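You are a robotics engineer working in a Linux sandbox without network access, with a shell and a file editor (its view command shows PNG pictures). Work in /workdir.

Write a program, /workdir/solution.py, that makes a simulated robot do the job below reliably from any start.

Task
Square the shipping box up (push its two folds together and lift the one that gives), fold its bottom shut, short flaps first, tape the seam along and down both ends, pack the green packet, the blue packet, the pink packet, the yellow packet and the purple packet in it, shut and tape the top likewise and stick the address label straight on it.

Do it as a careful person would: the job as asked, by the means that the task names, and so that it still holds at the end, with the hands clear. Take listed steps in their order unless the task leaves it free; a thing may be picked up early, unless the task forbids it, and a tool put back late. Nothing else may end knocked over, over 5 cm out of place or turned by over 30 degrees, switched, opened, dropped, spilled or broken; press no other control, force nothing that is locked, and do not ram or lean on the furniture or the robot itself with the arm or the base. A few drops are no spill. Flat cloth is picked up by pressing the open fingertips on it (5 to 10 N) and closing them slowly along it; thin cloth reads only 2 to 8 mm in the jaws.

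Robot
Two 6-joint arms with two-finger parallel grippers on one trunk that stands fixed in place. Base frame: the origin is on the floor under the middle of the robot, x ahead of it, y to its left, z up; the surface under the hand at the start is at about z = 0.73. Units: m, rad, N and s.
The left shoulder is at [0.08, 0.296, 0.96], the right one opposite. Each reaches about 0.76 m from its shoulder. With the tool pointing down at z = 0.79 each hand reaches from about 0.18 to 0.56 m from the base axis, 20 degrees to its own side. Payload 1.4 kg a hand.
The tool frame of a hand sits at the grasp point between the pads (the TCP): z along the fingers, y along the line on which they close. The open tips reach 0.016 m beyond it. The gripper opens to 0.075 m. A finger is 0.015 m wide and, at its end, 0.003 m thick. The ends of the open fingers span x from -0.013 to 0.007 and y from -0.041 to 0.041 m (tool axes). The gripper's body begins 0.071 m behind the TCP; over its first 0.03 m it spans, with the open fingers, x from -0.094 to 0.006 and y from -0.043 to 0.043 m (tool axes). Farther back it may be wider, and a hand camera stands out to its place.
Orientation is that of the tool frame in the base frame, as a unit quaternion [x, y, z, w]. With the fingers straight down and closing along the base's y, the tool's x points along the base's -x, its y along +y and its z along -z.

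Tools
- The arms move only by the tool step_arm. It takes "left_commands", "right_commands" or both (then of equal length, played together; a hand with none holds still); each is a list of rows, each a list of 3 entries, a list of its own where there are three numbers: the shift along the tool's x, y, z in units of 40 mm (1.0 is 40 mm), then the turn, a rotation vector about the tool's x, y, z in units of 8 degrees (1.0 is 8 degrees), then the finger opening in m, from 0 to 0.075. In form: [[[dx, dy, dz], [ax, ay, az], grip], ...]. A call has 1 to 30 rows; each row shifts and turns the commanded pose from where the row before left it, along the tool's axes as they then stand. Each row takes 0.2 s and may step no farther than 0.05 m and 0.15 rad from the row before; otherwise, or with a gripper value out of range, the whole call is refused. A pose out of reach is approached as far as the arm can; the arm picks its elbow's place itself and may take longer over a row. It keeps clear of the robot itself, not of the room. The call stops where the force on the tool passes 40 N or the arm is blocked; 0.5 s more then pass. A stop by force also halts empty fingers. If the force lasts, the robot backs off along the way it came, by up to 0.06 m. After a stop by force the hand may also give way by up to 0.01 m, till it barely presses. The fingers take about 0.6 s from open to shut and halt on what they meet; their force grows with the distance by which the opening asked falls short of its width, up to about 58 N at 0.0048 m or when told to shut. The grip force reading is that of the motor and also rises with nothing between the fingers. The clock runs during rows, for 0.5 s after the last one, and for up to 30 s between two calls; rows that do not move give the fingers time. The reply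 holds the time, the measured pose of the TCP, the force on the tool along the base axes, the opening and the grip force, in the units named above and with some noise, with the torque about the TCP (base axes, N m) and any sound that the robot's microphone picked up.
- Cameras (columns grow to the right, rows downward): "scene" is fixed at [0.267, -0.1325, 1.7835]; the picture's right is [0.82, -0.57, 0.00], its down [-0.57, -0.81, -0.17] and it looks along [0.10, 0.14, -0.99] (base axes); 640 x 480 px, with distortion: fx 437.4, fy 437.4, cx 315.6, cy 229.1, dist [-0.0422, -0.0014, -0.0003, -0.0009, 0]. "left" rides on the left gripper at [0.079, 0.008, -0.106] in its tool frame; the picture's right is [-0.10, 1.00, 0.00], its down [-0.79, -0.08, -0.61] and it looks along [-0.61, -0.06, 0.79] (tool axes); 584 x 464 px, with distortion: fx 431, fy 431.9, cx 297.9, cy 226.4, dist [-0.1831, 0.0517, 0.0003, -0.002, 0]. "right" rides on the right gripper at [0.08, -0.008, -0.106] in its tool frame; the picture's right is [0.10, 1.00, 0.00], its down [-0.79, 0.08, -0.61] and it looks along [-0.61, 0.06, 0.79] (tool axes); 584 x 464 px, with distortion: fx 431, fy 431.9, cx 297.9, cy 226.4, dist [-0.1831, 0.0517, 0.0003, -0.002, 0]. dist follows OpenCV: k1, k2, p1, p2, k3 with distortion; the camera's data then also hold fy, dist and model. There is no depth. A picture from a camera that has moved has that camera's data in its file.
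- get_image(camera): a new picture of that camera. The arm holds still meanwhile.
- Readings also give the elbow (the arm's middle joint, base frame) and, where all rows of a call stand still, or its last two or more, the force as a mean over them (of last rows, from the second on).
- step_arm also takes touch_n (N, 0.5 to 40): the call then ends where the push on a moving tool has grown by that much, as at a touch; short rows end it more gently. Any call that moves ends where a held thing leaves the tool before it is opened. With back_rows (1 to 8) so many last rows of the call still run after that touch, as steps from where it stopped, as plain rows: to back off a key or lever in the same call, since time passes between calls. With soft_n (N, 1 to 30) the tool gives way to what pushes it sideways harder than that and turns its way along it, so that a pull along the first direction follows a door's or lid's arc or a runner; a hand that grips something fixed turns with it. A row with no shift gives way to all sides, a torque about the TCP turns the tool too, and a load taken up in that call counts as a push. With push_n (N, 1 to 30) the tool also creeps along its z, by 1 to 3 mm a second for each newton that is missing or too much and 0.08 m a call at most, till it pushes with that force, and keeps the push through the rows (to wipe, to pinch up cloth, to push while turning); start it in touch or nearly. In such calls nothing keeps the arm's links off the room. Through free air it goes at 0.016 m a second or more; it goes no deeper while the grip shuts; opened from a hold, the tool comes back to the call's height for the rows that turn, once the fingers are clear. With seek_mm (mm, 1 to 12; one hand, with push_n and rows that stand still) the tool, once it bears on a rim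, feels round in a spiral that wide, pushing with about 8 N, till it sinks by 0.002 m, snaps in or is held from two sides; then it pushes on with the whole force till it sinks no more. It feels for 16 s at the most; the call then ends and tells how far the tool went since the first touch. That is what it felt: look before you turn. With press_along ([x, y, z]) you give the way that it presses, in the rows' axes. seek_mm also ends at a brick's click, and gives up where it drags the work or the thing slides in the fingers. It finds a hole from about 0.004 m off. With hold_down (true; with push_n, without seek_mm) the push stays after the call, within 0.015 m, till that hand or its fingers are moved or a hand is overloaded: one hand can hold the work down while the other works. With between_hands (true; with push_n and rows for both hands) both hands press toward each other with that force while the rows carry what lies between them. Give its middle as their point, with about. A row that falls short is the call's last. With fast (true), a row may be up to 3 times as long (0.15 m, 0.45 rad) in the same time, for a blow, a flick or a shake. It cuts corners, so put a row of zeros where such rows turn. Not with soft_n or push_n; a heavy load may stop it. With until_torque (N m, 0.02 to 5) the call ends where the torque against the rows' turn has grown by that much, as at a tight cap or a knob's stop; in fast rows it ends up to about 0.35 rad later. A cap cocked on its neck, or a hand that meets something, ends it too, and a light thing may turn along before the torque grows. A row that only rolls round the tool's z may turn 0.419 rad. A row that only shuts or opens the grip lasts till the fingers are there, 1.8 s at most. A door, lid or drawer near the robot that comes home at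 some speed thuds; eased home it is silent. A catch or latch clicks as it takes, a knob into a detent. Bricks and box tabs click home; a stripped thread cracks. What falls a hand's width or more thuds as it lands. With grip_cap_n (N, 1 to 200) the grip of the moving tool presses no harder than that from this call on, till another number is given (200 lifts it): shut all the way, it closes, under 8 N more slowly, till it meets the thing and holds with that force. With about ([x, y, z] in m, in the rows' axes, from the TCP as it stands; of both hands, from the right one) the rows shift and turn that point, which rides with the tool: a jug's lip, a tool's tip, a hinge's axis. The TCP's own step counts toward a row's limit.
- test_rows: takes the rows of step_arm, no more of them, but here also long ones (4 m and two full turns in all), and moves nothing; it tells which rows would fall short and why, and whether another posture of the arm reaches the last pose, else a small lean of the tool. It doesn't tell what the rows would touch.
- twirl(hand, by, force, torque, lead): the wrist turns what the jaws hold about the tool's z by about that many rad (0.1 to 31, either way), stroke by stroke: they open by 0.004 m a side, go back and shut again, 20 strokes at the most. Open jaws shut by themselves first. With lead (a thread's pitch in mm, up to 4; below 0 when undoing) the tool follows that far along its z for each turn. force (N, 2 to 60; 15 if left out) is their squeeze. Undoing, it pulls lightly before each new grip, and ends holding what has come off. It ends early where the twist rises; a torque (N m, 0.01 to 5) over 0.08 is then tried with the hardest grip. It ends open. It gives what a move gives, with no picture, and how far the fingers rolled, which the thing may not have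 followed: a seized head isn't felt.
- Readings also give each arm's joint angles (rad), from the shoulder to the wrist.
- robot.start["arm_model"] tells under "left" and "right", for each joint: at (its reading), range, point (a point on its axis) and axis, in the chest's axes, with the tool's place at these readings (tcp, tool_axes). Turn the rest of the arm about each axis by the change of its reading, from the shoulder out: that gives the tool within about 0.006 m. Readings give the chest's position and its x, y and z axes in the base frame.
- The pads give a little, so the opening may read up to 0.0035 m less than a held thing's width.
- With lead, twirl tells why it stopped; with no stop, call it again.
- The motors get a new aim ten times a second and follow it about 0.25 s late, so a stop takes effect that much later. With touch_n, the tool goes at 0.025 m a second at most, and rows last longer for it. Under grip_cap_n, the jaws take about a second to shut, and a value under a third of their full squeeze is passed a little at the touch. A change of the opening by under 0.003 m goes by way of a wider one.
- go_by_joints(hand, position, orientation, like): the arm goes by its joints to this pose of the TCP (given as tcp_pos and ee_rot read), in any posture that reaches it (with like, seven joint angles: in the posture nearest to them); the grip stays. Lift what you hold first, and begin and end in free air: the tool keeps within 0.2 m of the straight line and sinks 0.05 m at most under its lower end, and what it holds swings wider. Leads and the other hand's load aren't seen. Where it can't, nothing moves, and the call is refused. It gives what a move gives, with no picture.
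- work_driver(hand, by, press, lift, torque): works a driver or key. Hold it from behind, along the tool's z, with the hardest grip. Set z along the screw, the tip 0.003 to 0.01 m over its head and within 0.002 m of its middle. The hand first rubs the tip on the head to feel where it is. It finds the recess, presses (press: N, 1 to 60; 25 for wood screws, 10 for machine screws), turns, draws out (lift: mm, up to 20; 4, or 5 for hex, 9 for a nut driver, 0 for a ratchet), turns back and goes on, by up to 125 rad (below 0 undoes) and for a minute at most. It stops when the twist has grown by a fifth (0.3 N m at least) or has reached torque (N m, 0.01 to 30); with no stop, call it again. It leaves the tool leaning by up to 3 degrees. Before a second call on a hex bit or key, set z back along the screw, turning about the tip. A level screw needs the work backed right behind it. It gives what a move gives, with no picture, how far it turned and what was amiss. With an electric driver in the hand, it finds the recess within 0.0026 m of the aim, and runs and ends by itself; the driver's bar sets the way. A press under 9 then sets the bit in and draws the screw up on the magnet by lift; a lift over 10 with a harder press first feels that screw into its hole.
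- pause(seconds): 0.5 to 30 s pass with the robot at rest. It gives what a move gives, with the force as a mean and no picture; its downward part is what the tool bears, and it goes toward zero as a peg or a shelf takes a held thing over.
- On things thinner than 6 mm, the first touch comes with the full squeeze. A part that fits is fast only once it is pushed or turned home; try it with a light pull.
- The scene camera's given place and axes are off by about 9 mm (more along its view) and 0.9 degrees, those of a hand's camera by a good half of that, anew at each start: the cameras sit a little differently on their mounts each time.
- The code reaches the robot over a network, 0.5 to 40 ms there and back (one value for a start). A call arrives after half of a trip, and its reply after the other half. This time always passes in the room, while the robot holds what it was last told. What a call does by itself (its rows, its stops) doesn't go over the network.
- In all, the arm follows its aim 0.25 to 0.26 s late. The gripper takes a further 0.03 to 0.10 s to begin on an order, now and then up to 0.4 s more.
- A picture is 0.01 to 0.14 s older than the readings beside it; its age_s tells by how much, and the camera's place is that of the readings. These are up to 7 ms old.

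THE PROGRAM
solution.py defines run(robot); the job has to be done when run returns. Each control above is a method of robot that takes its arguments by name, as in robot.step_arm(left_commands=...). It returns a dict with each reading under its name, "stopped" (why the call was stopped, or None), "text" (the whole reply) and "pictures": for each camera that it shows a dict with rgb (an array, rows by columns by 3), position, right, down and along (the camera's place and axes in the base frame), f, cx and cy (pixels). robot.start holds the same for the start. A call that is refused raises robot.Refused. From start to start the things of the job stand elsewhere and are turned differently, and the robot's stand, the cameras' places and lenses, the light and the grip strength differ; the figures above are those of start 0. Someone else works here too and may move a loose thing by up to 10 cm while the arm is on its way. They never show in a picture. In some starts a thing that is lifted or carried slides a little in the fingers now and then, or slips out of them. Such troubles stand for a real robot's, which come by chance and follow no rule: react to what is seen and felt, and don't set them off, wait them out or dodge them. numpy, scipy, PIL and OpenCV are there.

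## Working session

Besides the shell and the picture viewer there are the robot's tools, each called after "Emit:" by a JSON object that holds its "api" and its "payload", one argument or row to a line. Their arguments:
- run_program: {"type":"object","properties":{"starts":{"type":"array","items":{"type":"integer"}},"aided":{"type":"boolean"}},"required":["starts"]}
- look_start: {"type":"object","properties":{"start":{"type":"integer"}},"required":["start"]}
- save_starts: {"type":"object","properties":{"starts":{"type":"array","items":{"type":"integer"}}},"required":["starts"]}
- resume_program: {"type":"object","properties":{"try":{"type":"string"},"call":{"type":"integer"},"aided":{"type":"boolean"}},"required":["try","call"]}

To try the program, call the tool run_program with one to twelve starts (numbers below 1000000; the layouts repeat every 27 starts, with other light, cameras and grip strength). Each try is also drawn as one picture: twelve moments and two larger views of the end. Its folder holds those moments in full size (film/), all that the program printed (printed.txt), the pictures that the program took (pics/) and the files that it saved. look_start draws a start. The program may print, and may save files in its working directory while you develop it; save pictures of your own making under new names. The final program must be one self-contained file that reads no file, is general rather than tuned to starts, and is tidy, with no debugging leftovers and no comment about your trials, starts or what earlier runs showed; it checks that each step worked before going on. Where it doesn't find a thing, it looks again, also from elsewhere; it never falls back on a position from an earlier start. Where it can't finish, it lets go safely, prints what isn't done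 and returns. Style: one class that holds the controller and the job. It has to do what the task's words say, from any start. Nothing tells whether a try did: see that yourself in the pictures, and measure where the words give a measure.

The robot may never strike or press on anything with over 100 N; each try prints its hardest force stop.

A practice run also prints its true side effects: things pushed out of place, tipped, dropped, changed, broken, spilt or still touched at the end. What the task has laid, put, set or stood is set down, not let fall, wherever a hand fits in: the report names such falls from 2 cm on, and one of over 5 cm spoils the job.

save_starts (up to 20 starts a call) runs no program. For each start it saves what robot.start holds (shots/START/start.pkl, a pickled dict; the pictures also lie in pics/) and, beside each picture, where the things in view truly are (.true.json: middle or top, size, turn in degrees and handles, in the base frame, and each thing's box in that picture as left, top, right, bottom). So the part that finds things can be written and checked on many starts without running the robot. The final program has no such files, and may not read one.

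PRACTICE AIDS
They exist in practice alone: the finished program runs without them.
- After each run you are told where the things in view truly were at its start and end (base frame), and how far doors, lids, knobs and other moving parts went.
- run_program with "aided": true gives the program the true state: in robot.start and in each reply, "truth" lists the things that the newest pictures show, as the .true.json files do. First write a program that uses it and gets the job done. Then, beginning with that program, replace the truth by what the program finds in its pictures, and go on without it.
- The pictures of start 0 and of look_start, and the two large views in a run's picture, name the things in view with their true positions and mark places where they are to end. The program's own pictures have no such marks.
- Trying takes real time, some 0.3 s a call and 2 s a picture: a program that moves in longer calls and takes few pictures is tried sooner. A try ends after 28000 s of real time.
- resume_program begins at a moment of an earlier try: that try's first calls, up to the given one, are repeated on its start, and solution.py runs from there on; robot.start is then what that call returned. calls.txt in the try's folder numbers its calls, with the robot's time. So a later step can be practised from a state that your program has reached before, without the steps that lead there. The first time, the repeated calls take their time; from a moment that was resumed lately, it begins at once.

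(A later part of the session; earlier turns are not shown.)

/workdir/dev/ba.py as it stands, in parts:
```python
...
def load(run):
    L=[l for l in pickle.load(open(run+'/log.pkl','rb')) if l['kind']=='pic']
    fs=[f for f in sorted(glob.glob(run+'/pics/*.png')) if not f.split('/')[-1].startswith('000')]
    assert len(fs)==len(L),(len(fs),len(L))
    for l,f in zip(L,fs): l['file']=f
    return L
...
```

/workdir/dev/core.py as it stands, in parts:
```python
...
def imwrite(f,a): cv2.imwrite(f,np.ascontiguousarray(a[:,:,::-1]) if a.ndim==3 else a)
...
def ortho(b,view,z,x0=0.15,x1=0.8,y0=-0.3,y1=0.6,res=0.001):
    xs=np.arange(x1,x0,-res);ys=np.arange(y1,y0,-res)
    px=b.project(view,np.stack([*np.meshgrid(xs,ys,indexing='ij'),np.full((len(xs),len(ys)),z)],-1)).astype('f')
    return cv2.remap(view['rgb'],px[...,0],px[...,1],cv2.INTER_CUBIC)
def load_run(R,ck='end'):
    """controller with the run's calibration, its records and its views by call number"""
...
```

```bash
cd /workdir; cat src/30_calib.py src/40_box.py dev/harness.py dev/mk.py
```

```text
    # ---------------------------------------------------------------- cameras

    def camera_pose(self, name, q=None):
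        place, rot = self.mount[name]
        if name == "scene":
            return place, rot
        tcp, tool = self.pose_at(name, self.joints(name) if q is None else q)
        return tcp + tool @ place, tool @ rot

    def look(self, name):
        """A new picture, with the calibrated place of its camera."""
        place, rot = self.camera_pose(name)
        return dict(name=name, rgb=np.ascontiguousarray(self.robot.get_image(camera=name)["pictures"][name]["rgb"]),
                    place=place, rot=rot, q=None if name == "scene" else self.joints(name))

    def project(self, view, points):
        """Pixels of points; those behind the camera or far outside its lens come out negative."""
        matrix, (k1, k2, p1, p2, _) = self.lens[view["name"]]
        local = (points - view["place"]) @ view["rot"]
        depth = np.maximum(local[..., 2], 1e-3)
        x, y = local[..., 0] / depth, local[..., 1] / depth
        r2 = x * x + y * y
        gain = 1 + k1 * r2 + k2 * r2 * r2
        u = (x * gain + 2 * p1 * x * y + p2 * (r2 + 2 * x * x)) * matrix[0, 0] + matrix[0, 2]
        v = (y * gain + 2 * p2 * x * y + p1 * (r2 + 2 * y * y)) * matrix[1, 1] + matrix[1, 2]
        return np.where((r2 < 1.5)[..., None], np.stack([u, v], -1), -99.0)

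    def undistort(self, view, pixels):
        matrix, dist = self.lens[view["name"]]
        pixels = np.asarray(pixels, float).reshape(-1, 1, 2)
        return cv2.undistortPointsIter(pixels, matrix, dist, None, None, (3, 30, 1e-6))[:, 0]

    def rays(self, view, pixels):
        flat = self.undistort(view, pixels)
        rays = np.c_[flat, np.ones(len(flat))] @ view["rot"].T
        return rays / np.linalg.norm(rays, axis=1)[:, None]

    def on_plane(self, view, pixels, height):
        rays = self.rays(view, pixels)
        return view["place"] + rays * ((height - view["place"][2]) / rays[:, 2:])

    def clear_of_gripper(self, view):
        """Mask of the pixels that the open gripper does not cover."""
        mask = np.full(view["rgb"].shape[:2], 255, np.uint8)
        if view["name"] in HANDS:
            place, rot = self.mount[view["name"]]
            own = dict(name=view["name"], place=place, rot=rot)
            hulls = [[(x, s * y, z) for x, y, z in ((0.012, 0.033, 0.02), (0.012, 0.048, 0.02), (-0.02, 0.033, 0.02),
                                                   (0.012, 0.062, -0.06), (-0.07, 0.033, -0.07), (0.012, 0.033, -0.07),
                                                   (-0.07, 0.09, -0.07))] for s in (1, -1)]
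            for hull in hulls:
                pixels = self.project(own, np.array(hull))
                cv2.fillConvexPoly(mask, cv2.convexHull(pixels[pixels[:, 1] > 0].astype(np.int32)), 0)
            mask[int(0.77 * len(mask)):] = 0
        return mask

    # ---------------------------------------------------------------- calibration

    def find_tracks(self, views):
        """Features seen in three or more views: rows of (view, point, x, y) and a first guess of the points."""
        sift, matcher = cv2.SIFT_create(1500, contrastThreshold=0.012, enable_precise_upscale=True), cv2.BFMatcher()
        found = []
        for view in views:
            grey = cv2.cvtColor(view["rgb"], cv2.COLOR_RGB2GRAY)
            keys, codes = sift.detectAndCompute(grey, self.clear_of_gripper(view))
            found.append((self.undistort(view, [key.pt for key in keys]), np.sqrt(codes / codes.sum(1)[:, None])))
        parent = {}

        def root(node):
            while parent.setdefault(node, node) != node:
                node = parent[node]
            return node

        for i, (flat_i, codes_i) in enumerate(found):
            for k, (flat_k, codes_k) in enumerate(found[:i]):
                pairs = np.array([(a.queryIdx, a.trainIdx) for a, b in matcher.knnMatch(codes_i, codes_k, k=2)
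                                  if a.distance < 0.75 * b.distance])
                if len(pairs) < 10:
                    continue
                good = cv2.findEssentialMat(flat_i[pairs[:, 0]], flat_k[pairs[:, 1]], np.eye(3), cv2.RANSAC, 0.999, 0.0025)[1]
                if good is not None and good.sum() >= 10:
                    for a, b in pairs[good[:, 0] > 0]:
                        parent[root((i, a))] = root((k, b))
        groups = {}
        for node in list(parent):
            groups.setdefault(root(node), []).append(node)
        rows, points = [], []
        for group in groups.values():
            if len(group) < 3 or len({i for i, _ in group}) < len(group):
                continue
            rays = np.array([unit(views[i]["rot"] @ np.r_[found[i][0][a], 1]) for i, a in group])
            eyes = np.array([views[i]["place"] for i, _ in group])
            across = np.eye(3) - rays[:, :, None] * rays[:, None]
            if np.linalg.eigvalsh(across.sum(0))[0] < 0.03:
                continue
            point = np.linalg.solve(across.sum(0), np.einsum("nij,nj->i", across, eyes))
            agree = np.sum((point - eyes) * rays, 1) / np.linalg.norm(point - eyes, axis=1)
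            if 0.65 < point[2] < 1.15 and agree.min() > np.cos(0.14):
                rows += [(i, len(points), *found[i][0][a]) for i, a in group]
                points.append(point)
        return np.array(rows), np.array(points)

    def adjust(self, views, rows, points):
        """Bundle adjustment for the joints' offsets and the cameras' mounts. Returns good features per view."""
        count = len(views)
        cam, pt, seen = rows[:, 0].astype(int), rows[:, 1].astype(int), rows[:, 2:]
        places, rots = np.array([v["place"] for v in views]), np.array([v["rot"] for v in views])
        given = dict(self.mount)
        slot = {"left": 6 * count, "right": 6 * count + 12, "scene": 6 * count + 24}
        arm_spread = np.r_[np.radians([1.5, 0.7, 0.7, 2.5, 2.5, 3.0]), 0.004, 0.004, 0.007, np.radians([0.35] * 3)]
        spread = np.r_[arm_spread, arm_spread, [0.01] * 3, np.radians([0.8] * 3)]
        unknown = np.zeros(30)
        for i in range(30):
            arm = points[pt] - places[cam]
            local = np.einsum("nji,nj->ni", rots[cam], arm)
            error = (local[:, :2] / local[:, 2:] - seen) * 430
            lens = np.zeros((len(local), 2, 3))
            lens[:, 0, 0] = lens[:, 1, 1] = 430 / local[:, 2]
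            lens[:, :, 2] = -430 * local[:, :2] / local[:, 2:] ** 2
            by_point = lens @ rots[cam].transpose(0, 2, 1)
            by_cam = np.concatenate([-by_point, by_point @ skew(arm)], 2)
            size = np.linalg.norm(error, axis=1)
            scale = max(0.5, 20 * 0.78 ** i)
            weight = (1 / (1 + (size / scale) ** 2) / scale ** 2)[:, None, None]
            normal, slope = np.zeros((6 * count + 30, 6 * count + 30)), np.zeros(6 * count + 30)
            point_normal, point_slope = np.tile(np.eye(3) * 100, (len(points), 1, 1)), np.zeros((len(points), 3))
            np.add.at(point_normal, pt, weight * by_point.transpose(0, 2, 1) @ by_point)
            np.add.at(point_slope, pt, np.einsum("nij,ni->nj", by_point * weight, error))
            link = np.zeros((count + 5, len(points), 6, 3))
            link[cam, pt] = weight * by_cam.transpose(0, 2, 1) @ by_point
            for k, view in enumerate(views):
                name, own = view["name"], slice(6 * k, 6 * k + 6)
                jac = (by_cam * np.sqrt(weight))[cam == k].reshape(-1, 6)
                normal[own, own] += jac.T @ jac
                slope[own] += jac.T @ (error * np.sqrt(weight[:, 0]))[cam == k].ravel()
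                place, rot = self.camera_pose(name, view["q"])
                jac = np.zeros((6, len(slope)))
                jac[:, own] = np.eye(6)
                if name == "scene":
                    jac[:, slot[name]:] = -np.eye(6)
                    trust = np.full(6, 1e4)
                else:
                    _, tool, pivots, spins = self.forward(name, self.true_joints(name, view["q"]))
                    jac[:, slot[name]:slot[name] + 6] = -np.vstack([cross(spins, place - pivots).T, spins.T])
                    jac[:, slot[name] + 6:slot[name] + 12] = -np.kron(np.eye(2), tool)
                    trust = 1 / np.r_[[0.0007] * 3, np.radians([0.12] * 3)]
                jac *= trust[:, None]
                normal += jac.T @ jac
                slope += jac.T @ (np.r_[places[k] - place, turn_of(rots[k] @ rot.T)] * trust)
            normal[-30:, -30:] += np.diag(spread ** -2.0)
            slope[-30:] += unknown / spread ** 2
            inverse = np.linalg.inv(point_normal)
            reduced = (link @ inverse).transpose(0, 2, 1, 3).reshape(len(slope), -1)
            link = link.transpose(0, 2, 1, 3).reshape(len(slope), -1)
            step = -np.linalg.solve(normal - reduced @ link.T, slope - reduced @ point_slope.ravel())
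            points = points - np.einsum("nij,nj->ni", inverse, point_slope + (link.T @ step).reshape(-1, 3))
            moves = step[:-30].reshape(-1, 6)
            places, rots = places + moves[:, :3], Rotation.from_rotvec(moves[:, 3:]).as_matrix() @ rots
            unknown += step[-30:]
            self.offset = {"left": unknown[:6].copy(), "right": unknown[12:18].copy()}
            for name, change in (("left", unknown[6:12]), ("right", unknown[18:24]), ("scene", unknown[24:])):
                self.mount[name] = (given[name][0] + change[:3], turn(change[3:]) @ given[name][1])
        for view, place, rot in zip(views, places, rots):
            view["place"], view["rot"] = place, rot
        return np.bincount(cam[size < 1.5], minlength=count)

    def calibrate(self):
        """Look at the table from many postures and work out where the hands and the cameras truly are."""
        self.swing(left=PARK, right=PARK)
        views = [self.look("scene")]
        for hand in HANDS:
            for q in TOUR - np.eye(6)[0] * (0.3 if hand == "left" else 0.0):
                self.swing(**{hand: q})
                views.append(self.look(hand))
            self.swing(**{hand: PARK})
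        self.adjust(views, *self.find_tracks(views))
        return views

    def shift_frame(self, rot, shift, views=()):
        """Restate the arms, the scene camera and the views in a frame moved by rot and shift."""
        for chain in self.chain.values():
            chain.update(point=chain["point"] @ rot.T + shift, axis=chain["axis"] @ rot.T,
                         tcp=rot @ chain["tcp"] + shift, tool=rot @ chain["tool"])
        self.mount["scene"] = (rot @ self.mount["scene"][0] + shift, rot @ self.mount["scene"][1])
        for view in views:
            view["place"], view["rot"] = rot @ view["place"] + shift, rot @ view["rot"]


    # ---------------------------------------------------------------- the box's shape

    @staticmethod
    def panels(box):
        """Blocks of the four walls, the bottom's flaps and the top's. Axes: along the crease, away from it, outward."""
        lean = np.array([-np.cos(np.radians(box.skew)), np.sin(np.radians(box.skew)), 0])
        side = np.array([lean[1], -lean[0], 0])
        along, outward = np.array([lean, -lean, X, -X]), np.array([side, -side, -Y, Y])
        middle = np.array([X * LENGTH, -X * LENGTH, -lean * WIDTH, lean * WIDTH]) / 2 + outward * CARD / 2
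        span = np.array([WIDTH, WIDTH, LENGTH, LENGTH]) / 2
        blocks = [(middle[i], np.column_stack([along[i], Z, outward[i]]), (span[i], HALF_HEIGHT[i], CARD / 2)) for i in range(4)]
        for end, up in enumerate((-Z, Z)):
            for i, angle in enumerate(np.radians(box.flaps[end])):
                away, face = up * np.cos(angle) - outward[i] * np.sin(angle), outward[i] * np.cos(angle) + up * np.sin(angle)
                blocks.append((middle[i] + up * HALF_HEIGHT[i] + away * FLAP / 2, np.column_stack([along[i], away, face]),
                               (span[i] - 0.003, FLAP / 2, CARD / 2)))
        return [(box.centre + box.rot @ centre, box.rot @ rot, np.array(half)) for centre, rot, half in blocks]

# ======================= development harness =======================
import pickle, time, base64, zlib, traceback, copy
np.set_printoptions(precision=4,suppress=True,linewidth=200)
DEV=[]; DRY=False
class Spy:
    def __init__(s,robot,dev): s.r=robot; s.start=robot.start; s.Refused=robot.Refused; s.dev=dev
    def __getattr__(s,name):
        def call(**kw):
            r=getattr(s.r,name)(**kw); s.dev.heard(name,kw,r); return r
        return call
class Dev(BoxPacker):
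    SKIP=('robot','state','records','out','T')
    def __init__(s,robot,saved=None):
        DEV[:]=[s]; s.records=[]; s.out=open('log.txt','w'); s.T={}; s.calls=0; s.tag=''
        if saved and 'calls' in saved:
            s.robot=Spy(robot,s); s.state=robot.start if 'left_tcp_pos' in robot.start else saved['state']
            s.__dict__.update({k:(Box(*v[1:]) if isinstance(v,tuple) and len(v) and isinstance(v[0],str) and v[0]=='Box' else v) for k,v in saved.items() if k not in s.SKIP})
        else:
            BoxPacker.__init__(s,Spy(robot,s))
            if saved: s.__dict__.update(saved)
        s.see(robot.start)
    def see(s,r):
        for t in r.get('truth') or []: s.T[t['name'].replace('shipping box ','')]=dict(t,call=s.calls)
    def say(s,*a):
        print('#%d'%s.calls,*a,file=s.out,flush=True)
    def heard(s,name,kw,r):
        s.calls+=1; s.see(r)
        s.records.append(dict(n=s.calls,name=name,kw=kw,aim=copy.deepcopy(s.aim),goal=copy.deepcopy(s.goal),load=dict(s.load),push=dict(s.push),lead=dict(s.lead),reply={k:v for k,v in r.items() if k!='pictures'}))
        if 'left_tcp_pos' in r and name!='test_rows':
            s.state=r; o='%.1f'%r['clock']
            for h in HANDS:
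                if h+'_commands' in kw or kw.get('hand')==h:
                    p,R=s.pose(h); g,G=s.target(h)
                    o+=' |%s %s e%s %.1fd F%s g%.1f/%.0f'%(h[0],p.round(3),((p-g)*1000).round(1),np.degrees(np.linalg.norm(turn_of(R@G.T))),s.effort(h).round(1),r[h+'_finger_gap']*1000,r[h+'_finger_force'])
            extra=[l for l in r['text'].split('\n') if not l.startswith(('clock','left_','right_','chest','left joints','right joints','stops so far'))]
            s.say(o,r['stopped'] or '',' '.join(extra))
    def look(s,name):
        v=BoxPacker.look(s,name)
        cv2.imwrite('v%04d_%s.png'%(s.calls,name),v['rgb'][:,:,::-1])
        s.records[-1]['view']={k:x for k,x in v.items() if k!='rgb'}; v['n']=s.calls
        return v
    def tell(s,*cams):
        for c in cams or ('scene',): s.look(c)
        b=s.T.get('shipping box')
        if b: s.say('BOX',b['centre'],'yaw',b['yaw'],'tilt',b['tilt'],'' if b['call']==s.calls else 'OLD',' '.join('%s=%.0f'%(k.replace(' bottom flap','B').replace(' top flap','T').replace(' wall','W'),t['now']) for k,t in sorted(s.T.items()) if 'now' in t and t['call']>s.calls-3))
    def mark(s,name):
        d={k:(('Box',)+tuple(v) if isinstance(v,Box) else v) for k,v in s.__dict__.items() if k not in s.SKIP}; d['state']={k:v for k,v in s.state.items() if k!='pictures'}
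        pickle.dump(d,open('ck_%s.pkl'%name,'wb')); s.say('MARK',name)
def run(robot):
    saved=None
    if SAVED:
        saved=pickle.loads(zlib.decompress(base64.b64decode(SAVED)))
        if 'calls' not in saved: saved=saved.get(tuple(np.round(robot.start['pictures']['scene']['position'],3)))
    d=Dev(robot,saved)
    try: main(d)
    except Exception: print(traceback.format_exc()[-900:]); d.say(traceback.format_exc())
    finally:
        d.mark('end'); pickle.dump(d.records,open('rec.pkl','wb'))
def vantage(d,hand,P,dirn,r,up=None):
    dirn=unit(dirn); mp,mr=d.mount[hand]; best=None
    for a in range(0,360,15):
        C=axes(dirn,X if abs(dirn[0])<0.9 else Y)@about(Z,a); R=C@mr.T; p=P-dirn*r-R@mp
        q=d.posture(hand,p,R)
        if q is None: continue
        lo,hi=d.chain[hand]['range'].T; m=min((q-lo).min(),(hi-q).min())+ (R[2,0]*0.2)
        if p[2]>0.8 and (best is None or m>best[0]): best=(m,p,R)
    return best and best[1:]
def true_blocks(d,skip=()):
    B={}
    for k,t in d.T.items():
        if k.endswith('packet') or k in('address label',): B[k]=(np.array(t['centre']),about(Z,t['yaw']),np.array(t['size'])/2)
    l=d.T['address label']; R=about(Z,l['yaw']+90); B['feeder']=(np.array(l['centre'])+R@[0.026,0,-0.0375],R,np.array([0.06,0.06,0.0375]))
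    g=d.T.get('red tape gun') or dict(centre=[0.474,0.409,0.759],yaw=10); R=about(Z,g['yaw']); c=np.array(g['centre'])
    B['handle']=(c+R@[-0.093,-0.017,0],R,np.array([0.062,0.018,0.016])); B['head']=(c+R@[0.06,0,0],R,np.array([0.094,0.0625,0.029]))
    return {k:v for k,v in B.items() if k not in skip}
TABLE_BLOCK=(np.array([0.5,0,TABLE-0.5]),np.eye(3),np.array([2,2,0.5]))
def tool(lean_x,lean_y,y=Y,frame=np.eye(3)):
    """fingers pointing down, leaning toward +x and +y by so many degrees"""
    return frame@axes([np.tan(np.radians(lean_x)),np.tan(np.radians(lean_y)),-1],np.array(y,float))
def tip(p,R,g=None,f=(0,0,0)): return Way(np.array(p)-R[:,2]*0.015,R,g,np.array(f,float))
def box_frame(d):
    b=d.T['shipping box']; c=np.array(b['centre']); F=about(Z,b['yaw']+90); c[2]=TABLE
    return c,F
def theta(d):
    t=max((d.T[k] for k in('left wall','right wall') if k in d.T),key=lambda t:t['call']); return t['now']
ROLLER=np.array([0.139,-0.051,0]); GUN_COM=np.array([-0.01,-0.005,0]); GUN_MASS=0.47
def gun_axes(t,a):
    a=np.radians(a); u=-Z*np.cos(a)+t*np.sin(a); v=-Z*np.sin(a)-t*np.cos(a); return np.column_stack([u,v,np.cross(u,v)])
def gun_truth(d):
    g=d.T.get('red tape gun') or dict(centre=[0.474,0.409,0.759],yaw=10)
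    return np.array(g['centre']),about(Z,g['yaw'])
def take_gun(d,c,G,Rg,u=-0.055):
    tg=np.array([u,-0.0175,-0.019]); R=G@Rg; p=c+G@tg
    d.reach(left=tip(p+Z*0.08,R,0.05)); d.move(0.06,left=tip(p,R)); d.fingers(5,left=0.0)
    P,Rt=d.pose('left'); d.held=(G.T@(P-c),G.T@Rt); d.held[0][1]=-0.0175
    d.load['left']=(GUN_MASS,d.held[1].T@(GUN_COM-d.held[0]))
def gun_way(d,c,G,at=np.zeros(3),f=np.zeros(3)):
    """the gun's point `at` goes to c and pushes with f"""
    arm=G@(at-d.held[0]); f=np.array(f,float)
    return Way(c-arm,G@d.held[1],None,np.r_[f,np.cross(arm,f)])
def gun_pose(d):
    P,R=d.pose('left'); G=R@d.held[1].T; return P-G@d.held[0],G
def lay_gun(d,c,G):
    d.move(0.1,left=gun_way(d,c+Z*0.02,G)); d.move(0.02,left=gun_way(d,c-Z*0.002,G))
    d.load['left']=None; d.fingers(2,left=0.0); d.fingers(4,left=0.05)
    p,R=d.target('left'); d.move(0.08,left=Way(p+Z*0.08,R))
WALLS=('left','right','front','back')
def fit_truth(T,last=None):
    """Box from truth entries"""
    sk=[t['now'] if k!='back wall' else 180-t['now'] for k,t in T.items() if k.endswith(' wall')]
    sk=np.mean(sk) if sk else last.skew
    fl=np.zeros((2,4)) if last is None else last.flaps.copy()
    for e,en in enumerate(('bottom','top')):
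        for i,w in enumerate(WALLS):
            if f'{w} {en} flap' in T: fl[e,i]=T[f'{w} {en} flap']['now']
    P=BoxPacker.panels(Box(np.zeros(3),np.eye(3),sk,fl)); A=[];B=[]
    for i,w in enumerate(WALLS):
        k='shipping box' if w=='front' else w+' wall'
        if k in T: A.append(P[i][0]); B.append(T[k]['centre'])
        for e,en in enumerate(('bottom','top')):
            t=T.get(f'{w} {en} flap')
            if t: c,R,h=P[4+4*e+i]; A+=[c,c-R[:,1]*h[1]]; B+=[t['centre'],t['pivot']]
    A,B=np.array(A),np.array(B)
    a,b=A.mean(0),B.mean(0); U,_,Vt=np.linalg.svd((B-b).T@(A-a)); R=U@np.diag([1,1,np.linalg.det(U@Vt)])@Vt
    return Box(b-R@a,R,sk,fl),np.abs((A-a)@R.T+b-B).max()
def true_box(d,look=('scene',),quiet=False):
    for c in look: d.look(c)
    if DRY and getattr(d,'box',None): return d.box
    n=max(t['call'] for k,t in d.T.items() if 'flap' in k)
    d.box,e=fit_truth({k:t for k,t in d.T.items() if t['call']==n},getattr(d,'box',None))
    b=d.box
    if not quiet: d.say('BOX',b.centre.round(3),'a',b.rot[:,0].round(2),'h',b.rot[:,2].round(2),'skew %.1f'%b.skew,b.flaps.round().astype(int).tolist(),'err %.1f'%(e*1000))
    return b
def gap_tips(d):
    (p,R),(q,S)=d.pose('left'),d.pose('right'); return np.linalg.norm(p+R[:,2]*0.015-q-S[:,2]*0.015)
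def dev_square(d,over=118):
    b=true_box(d); F=np.column_stack([b.rot[:,2],b.rot[:,0],b.rot[:,1]]); F=about(Z,np.degrees(np.arctan2(F[1,0],F[0,0])))
    c=d.panels(b)[2][0].copy(); c[2]=TABLE
    P=lambda x,y,z:c+F@[x,y,z]
    RL=tool(15,-12,frame=F); RR=tool(30,20,frame=F)
    pl=lambda y,z,f=0,up=0:tip(P(-0.025,y,z),RL,0.0,F@[0,-f,up])
    pr=lambda y,z,f=0,up=0:tip(P(-0.03,y,z),RR,0.0,F@[0,f,up])
    d.reach(left=pl(0.13,0.09),right=pr(-0.302,0.1))
    d.move(left=pl(0.13,0.025),right=pr(-0.302,0.025))
    d.move(0.015,left=pl(0.13,0.006),right=pr(-0.302,0.008))
    d.move(0.02,left=[pl(0.122,0.006,1),pl(0.122,0.006,8),pl(0.122,0.035,8,0.5)],right=[pr(-0.29,0.008,1),pr(-0.29,0.008,8),pr(-0.29,0.05,8,0.5)])
    for f in (12,16,20,24,28):
        d.move(0.1,left=pl(0.122,0.035,f,0.5),right=pr(-0.29,0.05,f,0.5)); true_box(d); d.say('D',gap_tips(d))
        if gap_tips(d)<0.404: break
    def arc(th,be,f,out=0):
        ly,lly=np.interp(th,[30,115],[20,30]),np.interp(th,[30,115],[14,40])
        be,ga=np.radians([be,th-be])
        L=0.24*np.array([np.cos(be),np.sin(be)]); R=0.17*np.array([-np.cos(ga),np.sin(ga)]); u=unit(L-R)
        H=np.array([-0.085-(L[0]+R[0])/2,0.002])
        return dict(left=tip(P(-0.025,*(H+L+[0.001+out,0.003])),tool(15,-lly,frame=F),0.0,-f*F@[0,*u]),right=tip(P(-0.03,*(H+R+[0,-0.001]-u*out)),tool(30-th/12,ly,frame=F),0.0,f*F@[0,*u]))
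    for a in ((35,10,12),(50,12,7),(70,14,5),(90,14,4),(105,12,3.5),(over,10,3.5)):
        d.move(0.04,**arc(*a)); true_box(d); d.say('D',gap_tips(d))
    for a in ((105,4,1.5),(95,0.5,0.5),(90,0.5,0,0.004),(90,0.5,0,0.02)):
        d.move(0.04,**arc(*a)); true_box(d); d.say('D',gap_tips(d))
    w=arc(90,0.5,0,0.03)
    d.move(0.1,left=w['left']._replace(place=w['left'].place+F@[0,0.04,0.15]),right=w['right']._replace(place=w['right'].place+F@[0,-0.03,0.03]))
    true_box(d)
#!/usr/bin/env python3
"""mk.py exp.py [checkpoint.pkl | cal]"""
import sys,glob,pickle,base64,zlib
src=''.join(open(f).read() for f in sorted(glob.glob('/workdir/src/*.py')))
saved=''
if len(sys.argv)>2:
    f='/workdir/dev/cal.pkl' if sys.argv[2]=='cal' else sys.argv[2]
    raw=open(f,'rb').read(); saved=base64.b64encode(zlib.compress(raw)).decode()
    d=pickle.loads(raw)
    if 'calls' in d: print('resume at call',d['calls'])
open('/workdir/solution.py','w').write(src+open('/workdir/dev/harness.py').read()+open(sys.argv[1]).read()+'\nSAVED=%r\n'%saved)
compile(open('/workdir/solution.py').read(),'s','exec')
```

```bash
cd /workdir; cat dev/e2.py; cat dev/e4.py; cat dev/dry.py; cat dev/core.py; tail -30 runs/016_start9/log.txt; ls runs/016_start9; tail -5 runs/016_start9/calls.txt
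```

```text
def main(d):
    d.swing(left=PARK,right=PARK); d.tell()
    b=d.T['shipping box']; c=np.array(b['centre']); F=about(Z,b['yaw']+90); c[2]=TABLE
    P=lambda x,y,z:c+F@[x,y,z]
    RL=tool(15,-12,frame=F); RR=tool(30,20,frame=F)
    pl=lambda y,z,f=0,R=RL:tip(P(-0.025,y,z),R,0.0,F@[0,-f,0])
    pr=lambda y,z,f=0,up=0,R=RR:tip(P(-0.03,y,z),R,0.0,F@[0,f,up])
    d.reach(left=pl(0.13,0.09),right=pr(-0.302,0.1))
    d.move(left=pl(0.13,0.025),right=pr(-0.302,0.025))
    d.move(0.015,left=pl(0.13,0.006),right=pr(-0.302,0.008))
    d.move(0.02,left=[pl(0.122,0.006,1),pl(0.122,0.006,8)],right=[pr(-0.29,0.008,1),pr(-0.29,0.008,8),pr(-0.29,0.022,8,1)])
    d.move(0.1,left=pl(0.122,0.006,26),right=pr(-0.29,0.022,26,1)); d.tell('right')
    def arc(th,be,f,ly,lly):
        be,ga=np.radians([be,th-be])
        L=0.24*np.array([np.cos(be),np.sin(be)]); R=0.17*np.array([-np.cos(ga),np.sin(ga)]); u=unit(L-R)
        H=np.array([-0.085-(L[0]+R[0])/2,0.002])
        return dict(left=tip(P(-0.025,*(H+L+[0.001,0.003])),tool(15,-lly,frame=F),0.0,-f*F@[0,*u]),right=tip(P(-0.03,*(H+R+[0,-0.001])),tool(30-th/12,ly,frame=F),0.0,f*F@[0,*u]))
    for a in ((15,3,20,20,12),(30,6,15,20,14),(50,11,10,22,20),(70,16,8,25,26),(90,22,7,28,32),(105,26,6,30,36),(115,28,6,30,40)):
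        d.move(0.04,**arc(*a)); d.tell('right','scene')
    d.mark('s115')
    for a in ((105,20,4,30,40),(95,10,2.5,30,40),(90,2,1.5,30,40),(85,0,0,30,40),(70,0,0,30,40)):
        d.move(0.04,**arc(*a)); d.tell('right','scene')
    d.robot.pause(seconds=10);  d.tell()
def main(d):
    d.swing(left=PARK,right=PARK); rng=np.random.default_rng(1)
    tz=lambda h:d.pose(h)[0][2]+d.pose(h)[1][2,2]*0.015-TABLE
    slips=0; i=0
    for ly,rho,zr in [(ly,rho,zr) for ly,rho in ((18,25),(12,25),(18,-25),(18,0)) for zr in (0.004,0.0055,0.007,0.0085)]:
        ll=(12,-ly); rl=(30,22); zl=0.001
        b=true_box(d); yaw=np.degrees(np.arctan2(b.rot[1,2],b.rot[0,2])); F=about(Z,yaw); c=d.panels(b)[2][0].copy(); c[2]=TABLE
        if i==0: c0=c+[-0.02,0.005,0]
        P=lambda x,y,z,k=0:(c+F@[x,y,z])*(1-k)+k*(c0+[x,y,z])
        RL=tool(*ll,about(Z,15)@Y,frame=F); RR=tool(*rl,about(Z,-rho)@Y,frame=F); hl,hr=0.018,0.018
        pl=lambda y,z,f=0,dn=0,k=0:tip(P(-0.025,y,z,k),RL,0.0,F@[0,-f,-dn])
        pr=lambda y,z,f=0,dn=0,k=0:tip(P(-0.025,y,z,k),RR,0.0,F@[0,f,-dn])
        cl=[d.clearance(*w[:2],0,list(true_blocks(d).values())) for w in (pl(0.13,0.002),pr(-0.302,0.002))]
        if i==0: d.reach(left=pl(0.13,0.09),right=pr(-0.302,0.1))
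        i+=1
        d.resync(); d.move(left=pl(0.13,0.022),right=pr(-0.302,0.022))
        d.move(0.015,left=pl(0.13,0.002,0,2),right=pr(-0.302,0.002,0,2))
        z0=np.array([tz(h) for h in HANDS]); a,e=z0+[zl,zr]
        d.move(0.02,left=[pl(0.13,a),pl(0.124,a-0.001,1),pl(0.124,a-0.001,5)],right=[pr(-0.302,e),pr(-0.292,e-0.001,1),pr(-0.292,e-0.001,5)])
        zs=np.array([tz(h) for h in HANDS])-z0
        d.move(0.03,left=pl(0.124,a+hl,6),right=pr(-0.292,e+hr,6))
        res=[true_box(d,quiet=True).skew]; D=[gap_tips(d)]; f=6
        while f<24 and D[-1]>0.39 and res[-1]<2.8:
            f+=3; d.move(0.1,left=pl(0.124,a+hl,f),right=pr(-0.292,e+hr,f)); res.append(true_box(d,quiet=True).skew); D.append(gap_tips(d))
        k=float(D[-1]>0.39)
        if k:
            d.move(0.1,left=pl(0.124,a+hl,5,k=k),right=pr(-0.292,e+hr,5,k=k))
            d.move(0.03,left=[pl(0.124,a+0.001,2,k=k),pl(0.132,0.006,k=k)],right=[pr(-0.292,e+0.002,2,k=k),pr(-0.302,e+0.002,k=k)])
        d.move(0.05,left=pl(0.132,0.05,k=k),right=pr(-0.302,0.06,k=k))
        print(ly,rho,(z0*1000).round(1),(zs*1000).round(1),'f',f,np.round(res[-2:],1),'SLIP' if D[-1]<0.39 else '',(np.array(cl)*1000).round())
        slips+=D[-1]<0.39
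        if slips>4: break
#!/usr/bin/env python3
"""dry.py start : run solution.py against an ideal fake robot (reach checks only)"""
import sys,os,pickle,json,types,tempfile
import numpy as np
st=int(sys.argv[1])
src=open('/workdir/solution.py').read(); G={}; exec(compile(src,'solution.py','exec'),G)
start=pickle.load(open(f'/workdir/shots/{st}/start.pkl','rb'))
T=[]
for c in ['scene','left','right']: T+=json.load(open(f'/workdir/shots/{st}/pics/000_{c}.true.json'))['things']
start['truth']=T
class Fake:
    Refused=Exception
    def __init__(s): s.start=start; s.t=0
    def reply(s):
        d=G['DEV'][0]; r=dict(start); r.pop('truth'); r['text']=''; r['stopped']=None; r['clock']=s.t
        for h in ('left','right'):
            q=np.zeros(7); q[G['JOINTS']]=d.goal[h]; r[h+'_joint angles']=list(q); r[h+'_finger_gap']=max(d.grip[h],0.003)
        return r
    def step_arm(s,**k):
        for h in ('left','right'):
            for row in k.get(h+'_commands',[]):
                m=3 if k.get('fast') else 1
                assert np.linalg.norm(row[0])*0.04<=0.05*m and np.radians(np.linalg.norm(row[1])*8)<=0.15*m,('row too long',row)
        s.t+=0.5+0.2*max(len(k.get(h+'_commands',[])) for h in ('left','right')); return s.reply()
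    def go_by_joints(s,**k): return s.reply()
    def pause(s,seconds): s.t+=seconds; return s.reply()
    def get_image(s,camera): return dict(pictures={camera:start['pictures'][camera]},text='')
os.makedirs('/tmp/dry',exist_ok=True); os.chdir('/tmp/dry')
f=Fake(); G['DRY']=True; G['run'](f); print('dry: %.0f s, %d calls'%(f.t,G['DEV'][0].calls))
import glob,sys,pickle,json,types
import numpy as np
np.set_printoptions(precision=4,suppress=True,linewidth=200)
exec(compile(''.join(open(f).read() for f in sorted(glob.glob('/workdir/src/*.py'))),'solution','exec'))
def offline(i=0):
    s=pickle.load(open(f'/workdir/shots/{i}/start.pkl','rb'))
    return BoxPacker(types.SimpleNamespace(start=s))
def truth(i):
    T={}
    for c in ['scene','left','right']:
        for t in json.load(open(f'/workdir/shots/{i}/pics/000_{c}.true.json'))['things']: T[t['name'].replace('shipping box ','')]=t
    return T
def imread(f): return cv2.imread(f)[:,:,::-1].copy()
def imwrite(f,a): cv2.imwrite(f,np.ascontiguousarray(a[:,:,::-1]) if a.ndim==3 else a)
def draw(b,view,img,pts,col=(0,255,0),s=1,closed=False,n=10):
    pts=np.array(pts,float)
    if closed: pts=np.vstack([pts,pts[:1]])
    for a,c in zip(pts,pts[1:]):
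        px=b.project(view,a+(c-a)*np.linspace(0,1,n)[:,None])
        for u,v in zip(px,px[1:]):
            if u[0]>-90 and v[0]>-90: cv2.line(img,tuple(np.round(((u+.5)*s-.5)*16).astype(int)),tuple(np.round(((v+.5)*s-.5)*16).astype(int)),col,1,cv2.LINE_AA,4)
def ortho(b,view,z,x0=0.15,x1=0.8,y0=-0.3,y1=0.6,res=0.001):
    xs=np.arange(x1,x0,-res);ys=np.arange(y1,y0,-res)
    px=b.project(view,np.stack([*np.meshgrid(xs,ys,indexing='ij'),np.full((len(xs),len(ys)),z)],-1)).astype('f')
    return cv2.remap(view['rgb'],px[...,0],px[...,1],cv2.INTER_CUBIC)
def load_run(R,ck='end'):
    """controller with the run's calibration, its records and its views by call number"""
    st=int(R.rstrip('/').split('start')[-1].split('_')[0])
    b=offline(st%27); b.__dict__.update(pickle.load(open(f'{R}/ck_{ck}.pkl','rb')))
    rec=pickle.load(open(f'{R}/rec.pkl','rb')); V={}
    for r in rec:
        if 'view' in r:
            v=dict(r['view'],n=r['n']); v['rgb']=imread('%s/v%04d_%s.png'%(R,r['n'],v['name'])); v['truth']={t['name'].replace('shipping box ',''):t for t in r['reply'].get('truth') or []}; v['rec']=r; V[r['n']]=v
    return b,rec,V
def plane_view(b,view,o,u,v,ur,vr,res=0.0005,grid=0.02,gain=1.0):
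    us=np.arange(ur[0],ur[1],res); vs=np.arange(vr[1],vr[0],-res)
    px=b.project(view,o+us[None,:,None]*u+vs[:,None,None]*v).astype('f')
    im=cv2.remap(view['rgb'],px[...,0],px[...,1],cv2.INTER_CUBIC)
    if gain!=1: im=(255*(im/255.)**(1/gain)).astype('u1')
    if grid:
        ov=im.copy()
        for g in np.arange(np.ceil(ur[0]/grid),ur[1]/grid)*grid:
            x=int(round((g-ur[0])/res)); cv2.line(ov,(x,0),(x,len(im)),(0,255,255)); cv2.putText(im,'%d'%round(g*1000),(x+1,10),0,0.33,(255,255,0))
        for g in np.arange(np.ceil(vr[0]/grid),vr[1]/grid)*grid:
            y=int(round((vr[1]-g)/res)); cv2.line(ov,(0,y),(im.shape[1],y),(0,255,255)); cv2.putText(im,'%d'%round(g*1000),(1,y-1),0,0.33,(255,255,0))
        im=cv2.addWeighted(im,0.75,ov,0.25,0)
    return im
def kabsch(A,B):
    a,b=A.mean(0),B.mean(0); U,_,Vt=np.linalg.svd((B-b).T@(A-a)); R=U@np.diag([1,1,np.linalg.det(U@Vt)])@Vt; return R,b-R@a
#7 15.5 |l [0.381 0.302 0.749] e[-5.2 -8.2 -1.4] 1.9d F[ -0.2 -24.3   0.8] g0.0/40 |r [ 0.382 -0.1    0.77 ] e[4.  9.3 5.2] 1.8d F[-0.9 23.9  3.1] g0.0/40  
#8 BOX [0.416, 0.187, 0.736] yaw -90.0 tilt 2  backB=0 backW=178 frontB=0 leftB=0 leftT=0 leftW=2 rightB=-0 rightW=2
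#9 17.1 |l [0.382 0.302 0.761] e[-4.6 -5.3 -0.9] 1.2d F[ -0.3 -18.7   2.7] g0.0/40 |r [ 0.379 -0.104  0.779] e[0.4 3.1 0.4] 0.3d F[-1.5 18.4  2.5] g0.0/40  
#11 BOX [0.414, 0.185, 0.747] yaw -90.0 tilt 3  backB=0 backW=178 frontB=0 leftB=0 leftT=0 leftW=2 rightB=-0 rightW=2
#12 18.8 |l [0.387 0.303 0.774] e[ 0.7  1.6 -0.1] 1.1d F[  0.  -15.4   3.9] g0.0/39 |r [ 0.375 -0.104  0.809] e[-3.5 -2.4 -4. ] 1.0d F[-1.1 14.4  1.2] g0.0/40  
#14 BOX [0.417, 0.184, 0.765] yaw -91.0 tilt 5  backB=0 backW=178 frontB=-0 leftB=0 leftT=0 leftW=2 rightB=-0 rightW=2
#15 20.4 |l [0.391 0.304 0.792] e[ 4.3 14.2 -2.1] 4.1d F[ -0.2 -12.9   5.1] g0.0/40 |r [ 0.373 -0.104  0.839] e[ -5.9 -14.8 -11.5] 4.3d F[-1.2 11.5  2.4] g0.0/40  
#17 BOX [0.419, 0.183, 0.786] yaw -92.0 tilt 7  backB=0 backW=178 frontB=-0 leftB=0 leftT=0 leftW=2 rightB=-0 rightW=2
#18 22.1 |l [0.392 0.275 0.815] e[5.4 2.3 0.8] 2.5d F[-1.1 -7.8  5. ] g0.0/40 |r [ 0.367 -0.076  0.87 ] e[-12.5  -4.4 -11.1] 3.2d F[-0.4  6.8  3.5] g0.0/40  
#20 BOX [0.416, 0.152, 0.766] yaw -94.0 tilt 17  backB=0 backW=110 frontB=1 leftB=0 leftT=0 leftW=70 rightB=-0 rightW=70
#21 23.7 |l [0.383 0.233 0.845] e[ -3.9 -18.9   7.9] 4.7d F[-0.2 -1.5  1.9] g0.0/40 |r [ 0.377 -0.031  0.905] e[-2.6 18.8  3.9] 4.1d F[-0.6  1.5  0.5] g0.0/40  
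#23 BOX [0.409, 0.113, 0.783] yaw -93.0 tilt 24  backB=0 backW=74 frontB=1 leftB=0 leftT=0 leftW=106 rightB=-0 rightT=0 rightW=106
#24 24.9 |l [0.383 0.221 0.859] e[ -3.6 -12.9   6.7] 3.6d F[ 0.  -2.5  0.6] g0.0/40 |r [ 0.377 -0.016  0.912] e[-3.5 14.7  1.9] 3.1d F[-0.4  1.3  0.6] g0.0/40  
#26 BOX [0.406, 0.102, 0.792] yaw -95.0 tilt 27  backB=0 backW=63 frontB=1 leftB=0 leftT=0 leftW=117 rightB=-0 rightT=0 rightW=117
#27 26.1 |l [0.383 0.208 0.868] e[ -4.  -12.8   9.3] 3.4d F[ 0.5 -2.7  0.5] g0.0/40 |r [ 0.378 -0.001  0.917] e[-2.3 16.1  3.7] 3.2d F[-0.2  1.3  0.3] g0.0/41  
#29 BOX [0.405, 0.093, 0.795] yaw -95.0 tilt 32  backB=0 backW=52 frontB=1 leftB=0 leftT=0 leftW=128 rightB=-0 rightT=0 rightW=128
#29 MARK s115
#30 27.9 |l [0.383 0.219 0.833] e[ -4.1 -11.2   4.7] 3.5d F[ 0.1 -0.7  0.2] g0.0/40 |r [ 0.379 -0.015  0.918] e[-0.9 12.3  5. ] 3.1d F[-0.   0.2 -0.7] g0.0/41  
#32 BOX [0.406, 0.094, 0.777] yaw -94.0 tilt 22  backB=0 backW=63 frontB=1 leftB=0 leftT=0 leftW=117 rightB=-0 rightT=0 rightW=117
#33 29.7 |l [0.383 0.229 0.791] e[-3.6 -6.8  3.4] 2.4d F[ 0.5 -0.8 -0.2] g0.0/40 |r [ 0.38  -0.023  0.918] e[0.4 9.6 5.7] 2.6d F[ 0.1 -0.2 -1.2] g0.0/41  
#35 BOX [0.407, 0.099, 0.756] yaw -93.0 tilt 12  backB=0 backW=76 frontB=1 leftB=0 leftT=0 leftW=104 rightB=-0 rightT=0 rightW=104
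#36 31.4 |l [0.384 0.23  0.755] e[-3.  -3.6  0.5] 1.2d F[ 0.2 -0.7  0.2] g0.0/40 |r [ 0.381 -0.022  0.919] e[1.  7.6 5.6] 2.2d F[ 0.3  0.  -2. ] g0.0/40  
#38 BOX [0.408, 0.098, 0.738] yaw -93.0 tilt 3  backB=0 backW=84 frontB=1 leftB=0 leftT=0 leftW=96 rightB=-0 rightT=0 rightW=96
#39 32.4 |l [0.389 0.238 0.748] e[ 1.6 -0.1  1.9] 0.8d F[ 0.3 -0.4 -1.1] g0.0/41 |r [ 0.382 -0.029  0.918] e[2.6 5.4 5.8] 1.6d F[ 0.2 -0.8 -0.6] g0.0/41  
#41 BOX [0.408, 0.097, 0.732] yaw -93.0 tilt 0  backB=0 backW=88 frontB=0 leftB=0 leftT=0 leftW=92 rightB=-0 rightT=0 rightW=92
#42 33.6 |l [0.388 0.26  0.747] e[0.9 0.5 0.7] 0.2d F[ 0.3 -0.3 -0.4] g0.0/41 |r [ 0.381 -0.046  0.917] e[ 1.3 10.2 14. ] 3.0d F[ 1.5 -0.3 -2.6] g0.0/40  
#44 BOX [0.408, 0.097, 0.732] yaw -93.0 tilt 0  backB=0 backT=0 backW=94 leftB=0 leftT=0 leftW=86 rightB=-0 rightT=0 rightW=86
#45 44.3  
#46 BOX [0.408, 0.098, 0.732] yaw -93.0 tilt 0  backB=0 backT=0 backW=94 leftB=0 leftT=0 leftW=86 rightB=-0 rightT=0 rightW=86
#46 MARK end
calls.txt
ck_end.pkl
ck_s115.pkl
film
film.png
log.txt
pics
printed.txt
rec.pkl
solution.py
v0002_scene.png
v0008_right.png
v0010_right.png
v0011_scene.png
v0013_right.png
v0014_scene.png
v0016_right.png
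v0017_scene.png
v0019_right.png
v0020_scene.png
v0022_right.png
v0023_scene.png
v0025_right.png
v0026_scene.png
v0028_right.png
v0029_scene.png
v0031_right.png
v0032_scene.png
v0034_right.png
v0035_scene.png
v0037_right.png
v0038_scene.png
v0040_right.png
v0041_scene.png
v0043_right.png
v0044_scene.png
v0046_scene.png
42 33.6 s step_arm
43 33.7 s get_image
44 33.7 s get_image
45 44.3 s pause
46 44.3 s get_image
```

View /workdir/runs/016_start9/film.png

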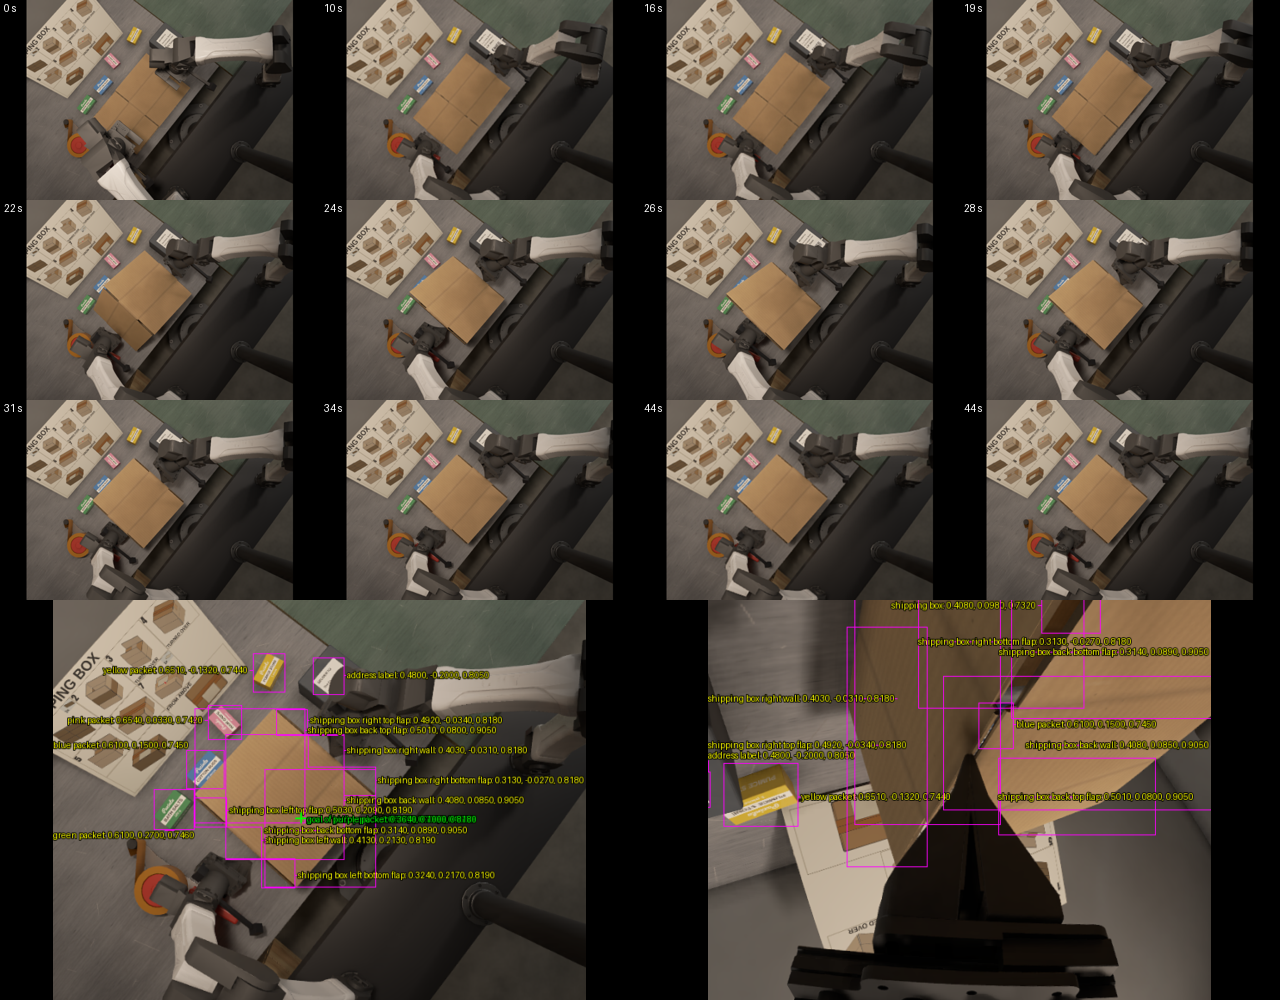

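View /workdir/start0/pics/000_scene.png

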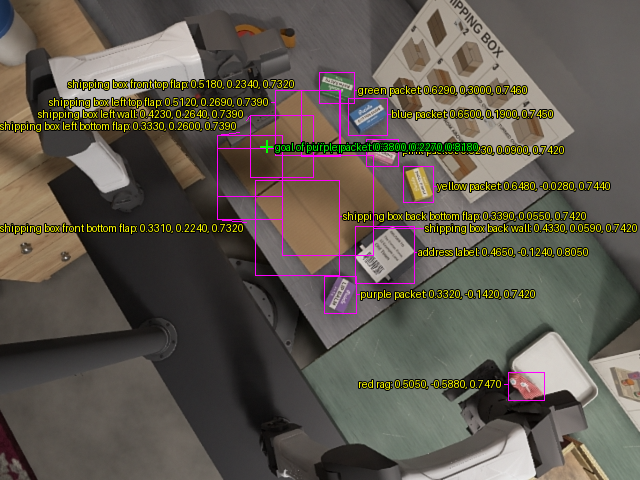

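```bash
cd /workdir; ls v | head -50; cat dev/mont.py; python3 - <<'E'
import json
t=json.load(open('shots/9/pics/000_scene.true.json'))
for x in t['things']: print(x)
print({k:v for k,v in t.items() if k!='things'})
E
```

```text
a.png
b.png
m.png
m2.png
scenes0.png
scenes1.png
scenes2.png
import sys
from PIL import Image, ImageDraw
def mont(files,out,cols=3,scale=1.0,crop=None):
    ims=[Image.open(f).convert('RGB') for f in files]
    if crop: ims=[i.crop(crop) for i in ims]
    w=int(max(i.width for i in ims)*scale);h=int(max(i.height for i in ims)*scale)
    cols=min(cols,len(ims))
    W=Image.new('RGB',(w*cols,h*((len(ims)+cols-1)//cols)))
    for k,im in enumerate(ims):
        im=im.resize((int(im.width*scale),int(im.height*scale)),Image.LANCZOS)
        ImageDraw.Draw(im).text((3,3),files[k].split('/')[-1],fill=(255,255,0))
        W.paste(im,((k%cols)*w,(k//cols)*h))
    W.save(out)
if __name__=='__main__':
    a=sys.argv[1:]; cols=int(a[0]); scale=float(a[1]); crop=None
    if ',' in a[2]: crop=tuple(map(int,a[2].split(','))); a=a[1:]
    mont(a[2:],'/workdir/v/m.png',cols,scale,crop)
{'name': 'shipping box', 'centre': [0.415, 0.185, 0.732], 'size': [0.24, 0.101, 0.004], 'yaw': -90.0, 'tilt': 0, 'foot_top_z': [0.73, 0.733]}
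{'name': 'green packet', 'centre': [0.61, 0.27, 0.746], 'size': [0.08, 0.05, 0.032], 'yaw': -87.0, 'tilt': 0, 'foot_top_z': [0.73, 0.762], 'box': [121, 227, 169, 275]}
{'name': 'shipping box inside', 'top': [0.37, 0.185, 0.818], 'size': [0.228, 0.158], 'yaw': -90.0}
{'name': 'blue packet', 'centre': [0.61, 0.15, 0.745], 'size': [0.082, 0.052, 0.03], 'yaw': -92.0, 'tilt': 0, 'foot_top_z': [0.73, 0.76], 'box': [160, 180, 210, 229]}
{'name': 'pink packet', 'centre': [0.654, 0.033, 0.742], 'size': [0.068, 0.044, 0.024], 'yaw': -7.0, 'tilt': 0, 'foot_top_z': [0.73, 0.754], 'box': [186, 126, 226, 167]}
{'name': 'yellow packet', 'centre': [0.651, -0.132, 0.744], 'size': [0.075, 0.046, 0.028], 'yaw': -78.0, 'tilt': 0, 'foot_top_z': [0.73, 0.758], 'box': [240, 64, 278, 110]}
{'name': 'purple packet', 'centre': [0.391, -0.2, 0.742], 'size': [0.074, 0.05, 0.024], 'yaw': 75.0, 'tilt': 0, 'foot_top_z': [0.73, 0.754]}
{'name': 'address label', 'centre': [0.48, -0.2, 0.805], 'size': [0.076, 0.114, 0.0], 'yaw': -90.0, 'tilt': 0, 'foot_top_z': [0.804, 0.806], 'box': [312, 69, 363, 116]}
{'name': 'shipping box back bottom flap', 'centre': [0.321, 0.015, 0.742], 'handles': [[0.286, -0.024, 0.742]], 'moves': 'turns', 'axis': [0.0, -1.0, 0.0], 'pivot': [0.364, 0.015, 0.742], 'now': 0.0, 'shut_open': [90.0, 0.0], 'box': [286, 189, 394, 303]}
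{'name': 'shipping box back wall', 'centre': [0.415, 0.015, 0.742], 'moves': 'turns', 'axis': [-1.0, 0.0, 0.0], 'pivot': [0.415, -0.105, 0.74], 'now': 178.0, 'shut_open': [90.0, 0.0], 'box': [245, 163, 355, 277]}
{'name': 'shipping box left bottom flap', 'centre': [0.325, 0.22, 0.739], 'handles': [[0.29, 0.193, 0.74]], 'moves': 'turns', 'axis': [0.0, -1.0, 0.03], 'pivot': [0.368, 0.22, 0.739], 'now': 0.0, 'shut_open': [90.0, 0.0], 'box': [238, 277, 316, 370]}
{'name': 'shipping box back top flap', 'centre': [0.509, 0.015, 0.742], 'handles': [[0.544, 0.015, 0.742]], 'moves': 'turns', 'axis': [0.0, 1.0, 0.0], 'pivot': [0.466, 0.015, 0.742], 'now': 0.0, 'shut_open': [90.0, 0.0], 'box': [213, 128, 312, 243]}
{'name': 'label feeder', 'centre': [0.506, -0.2, 0.767], 'size': [0.12, 0.118, 0.075], 'yaw': -90.0, 'tilt': 0, 'foot_top_z': [0.73, 0.805], 'box': [294, 54, 375, 117]}
{'name': 'shipping box front bottom flap', 'centre': [0.321, 0.185, 0.732], 'handles': [[0.286, 0.224, 0.732]], 'moves': 'turns', 'axis': [0.0, 1.0, 0.0], 'pivot': [0.364, 0.185, 0.732], 'now': 0.0, 'shut_open': [90.0, 0.0], 'box': [264, 276, 320, 371]}
{'name': 'shipping box left wall', 'centre': [0.415, 0.22, 0.739], 'moves': 'turns', 'axis': [-1.0, 0.0, 0.0], 'pivot': [0.415, 0.135, 0.74], 'now': 2.0, 'shut_open': [90.0, 0.0], 'box': [192, 246, 284, 330]}
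{'name': 'shipping box left top flap', 'centre': [0.505, 0.22, 0.739], 'handles': [[0.54, 0.22, 0.739]], 'moves': 'turns', 'axis': [0.0, 1.0, -0.03], 'pivot': [0.462, 0.22, 0.739], 'now': 0.0, 'shut_open': [90.0, 0.0], 'box': [163, 220, 246, 311]}
{'time_s': 0.0}
```

```bash
cd /workdir; ls runs/003_start2 runs/004_start9 | head -80; cat > /tmp/a.py <<'E'
exec(open('/workdir/dev/core.py').read())
b,rec,V=load_run('runs/016_start9')
v=V[2]
im=ortho(b,v,0.73,0.6,1.15,-0.25,0.45,0.0006)
imwrite('v/a.png',im)
E
python3 /tmp/a.py
```

```text
runs/003_start2:
pics

runs/004_start9:
calls.txt
film
film.png
pics
printed.txt
solution.py
```

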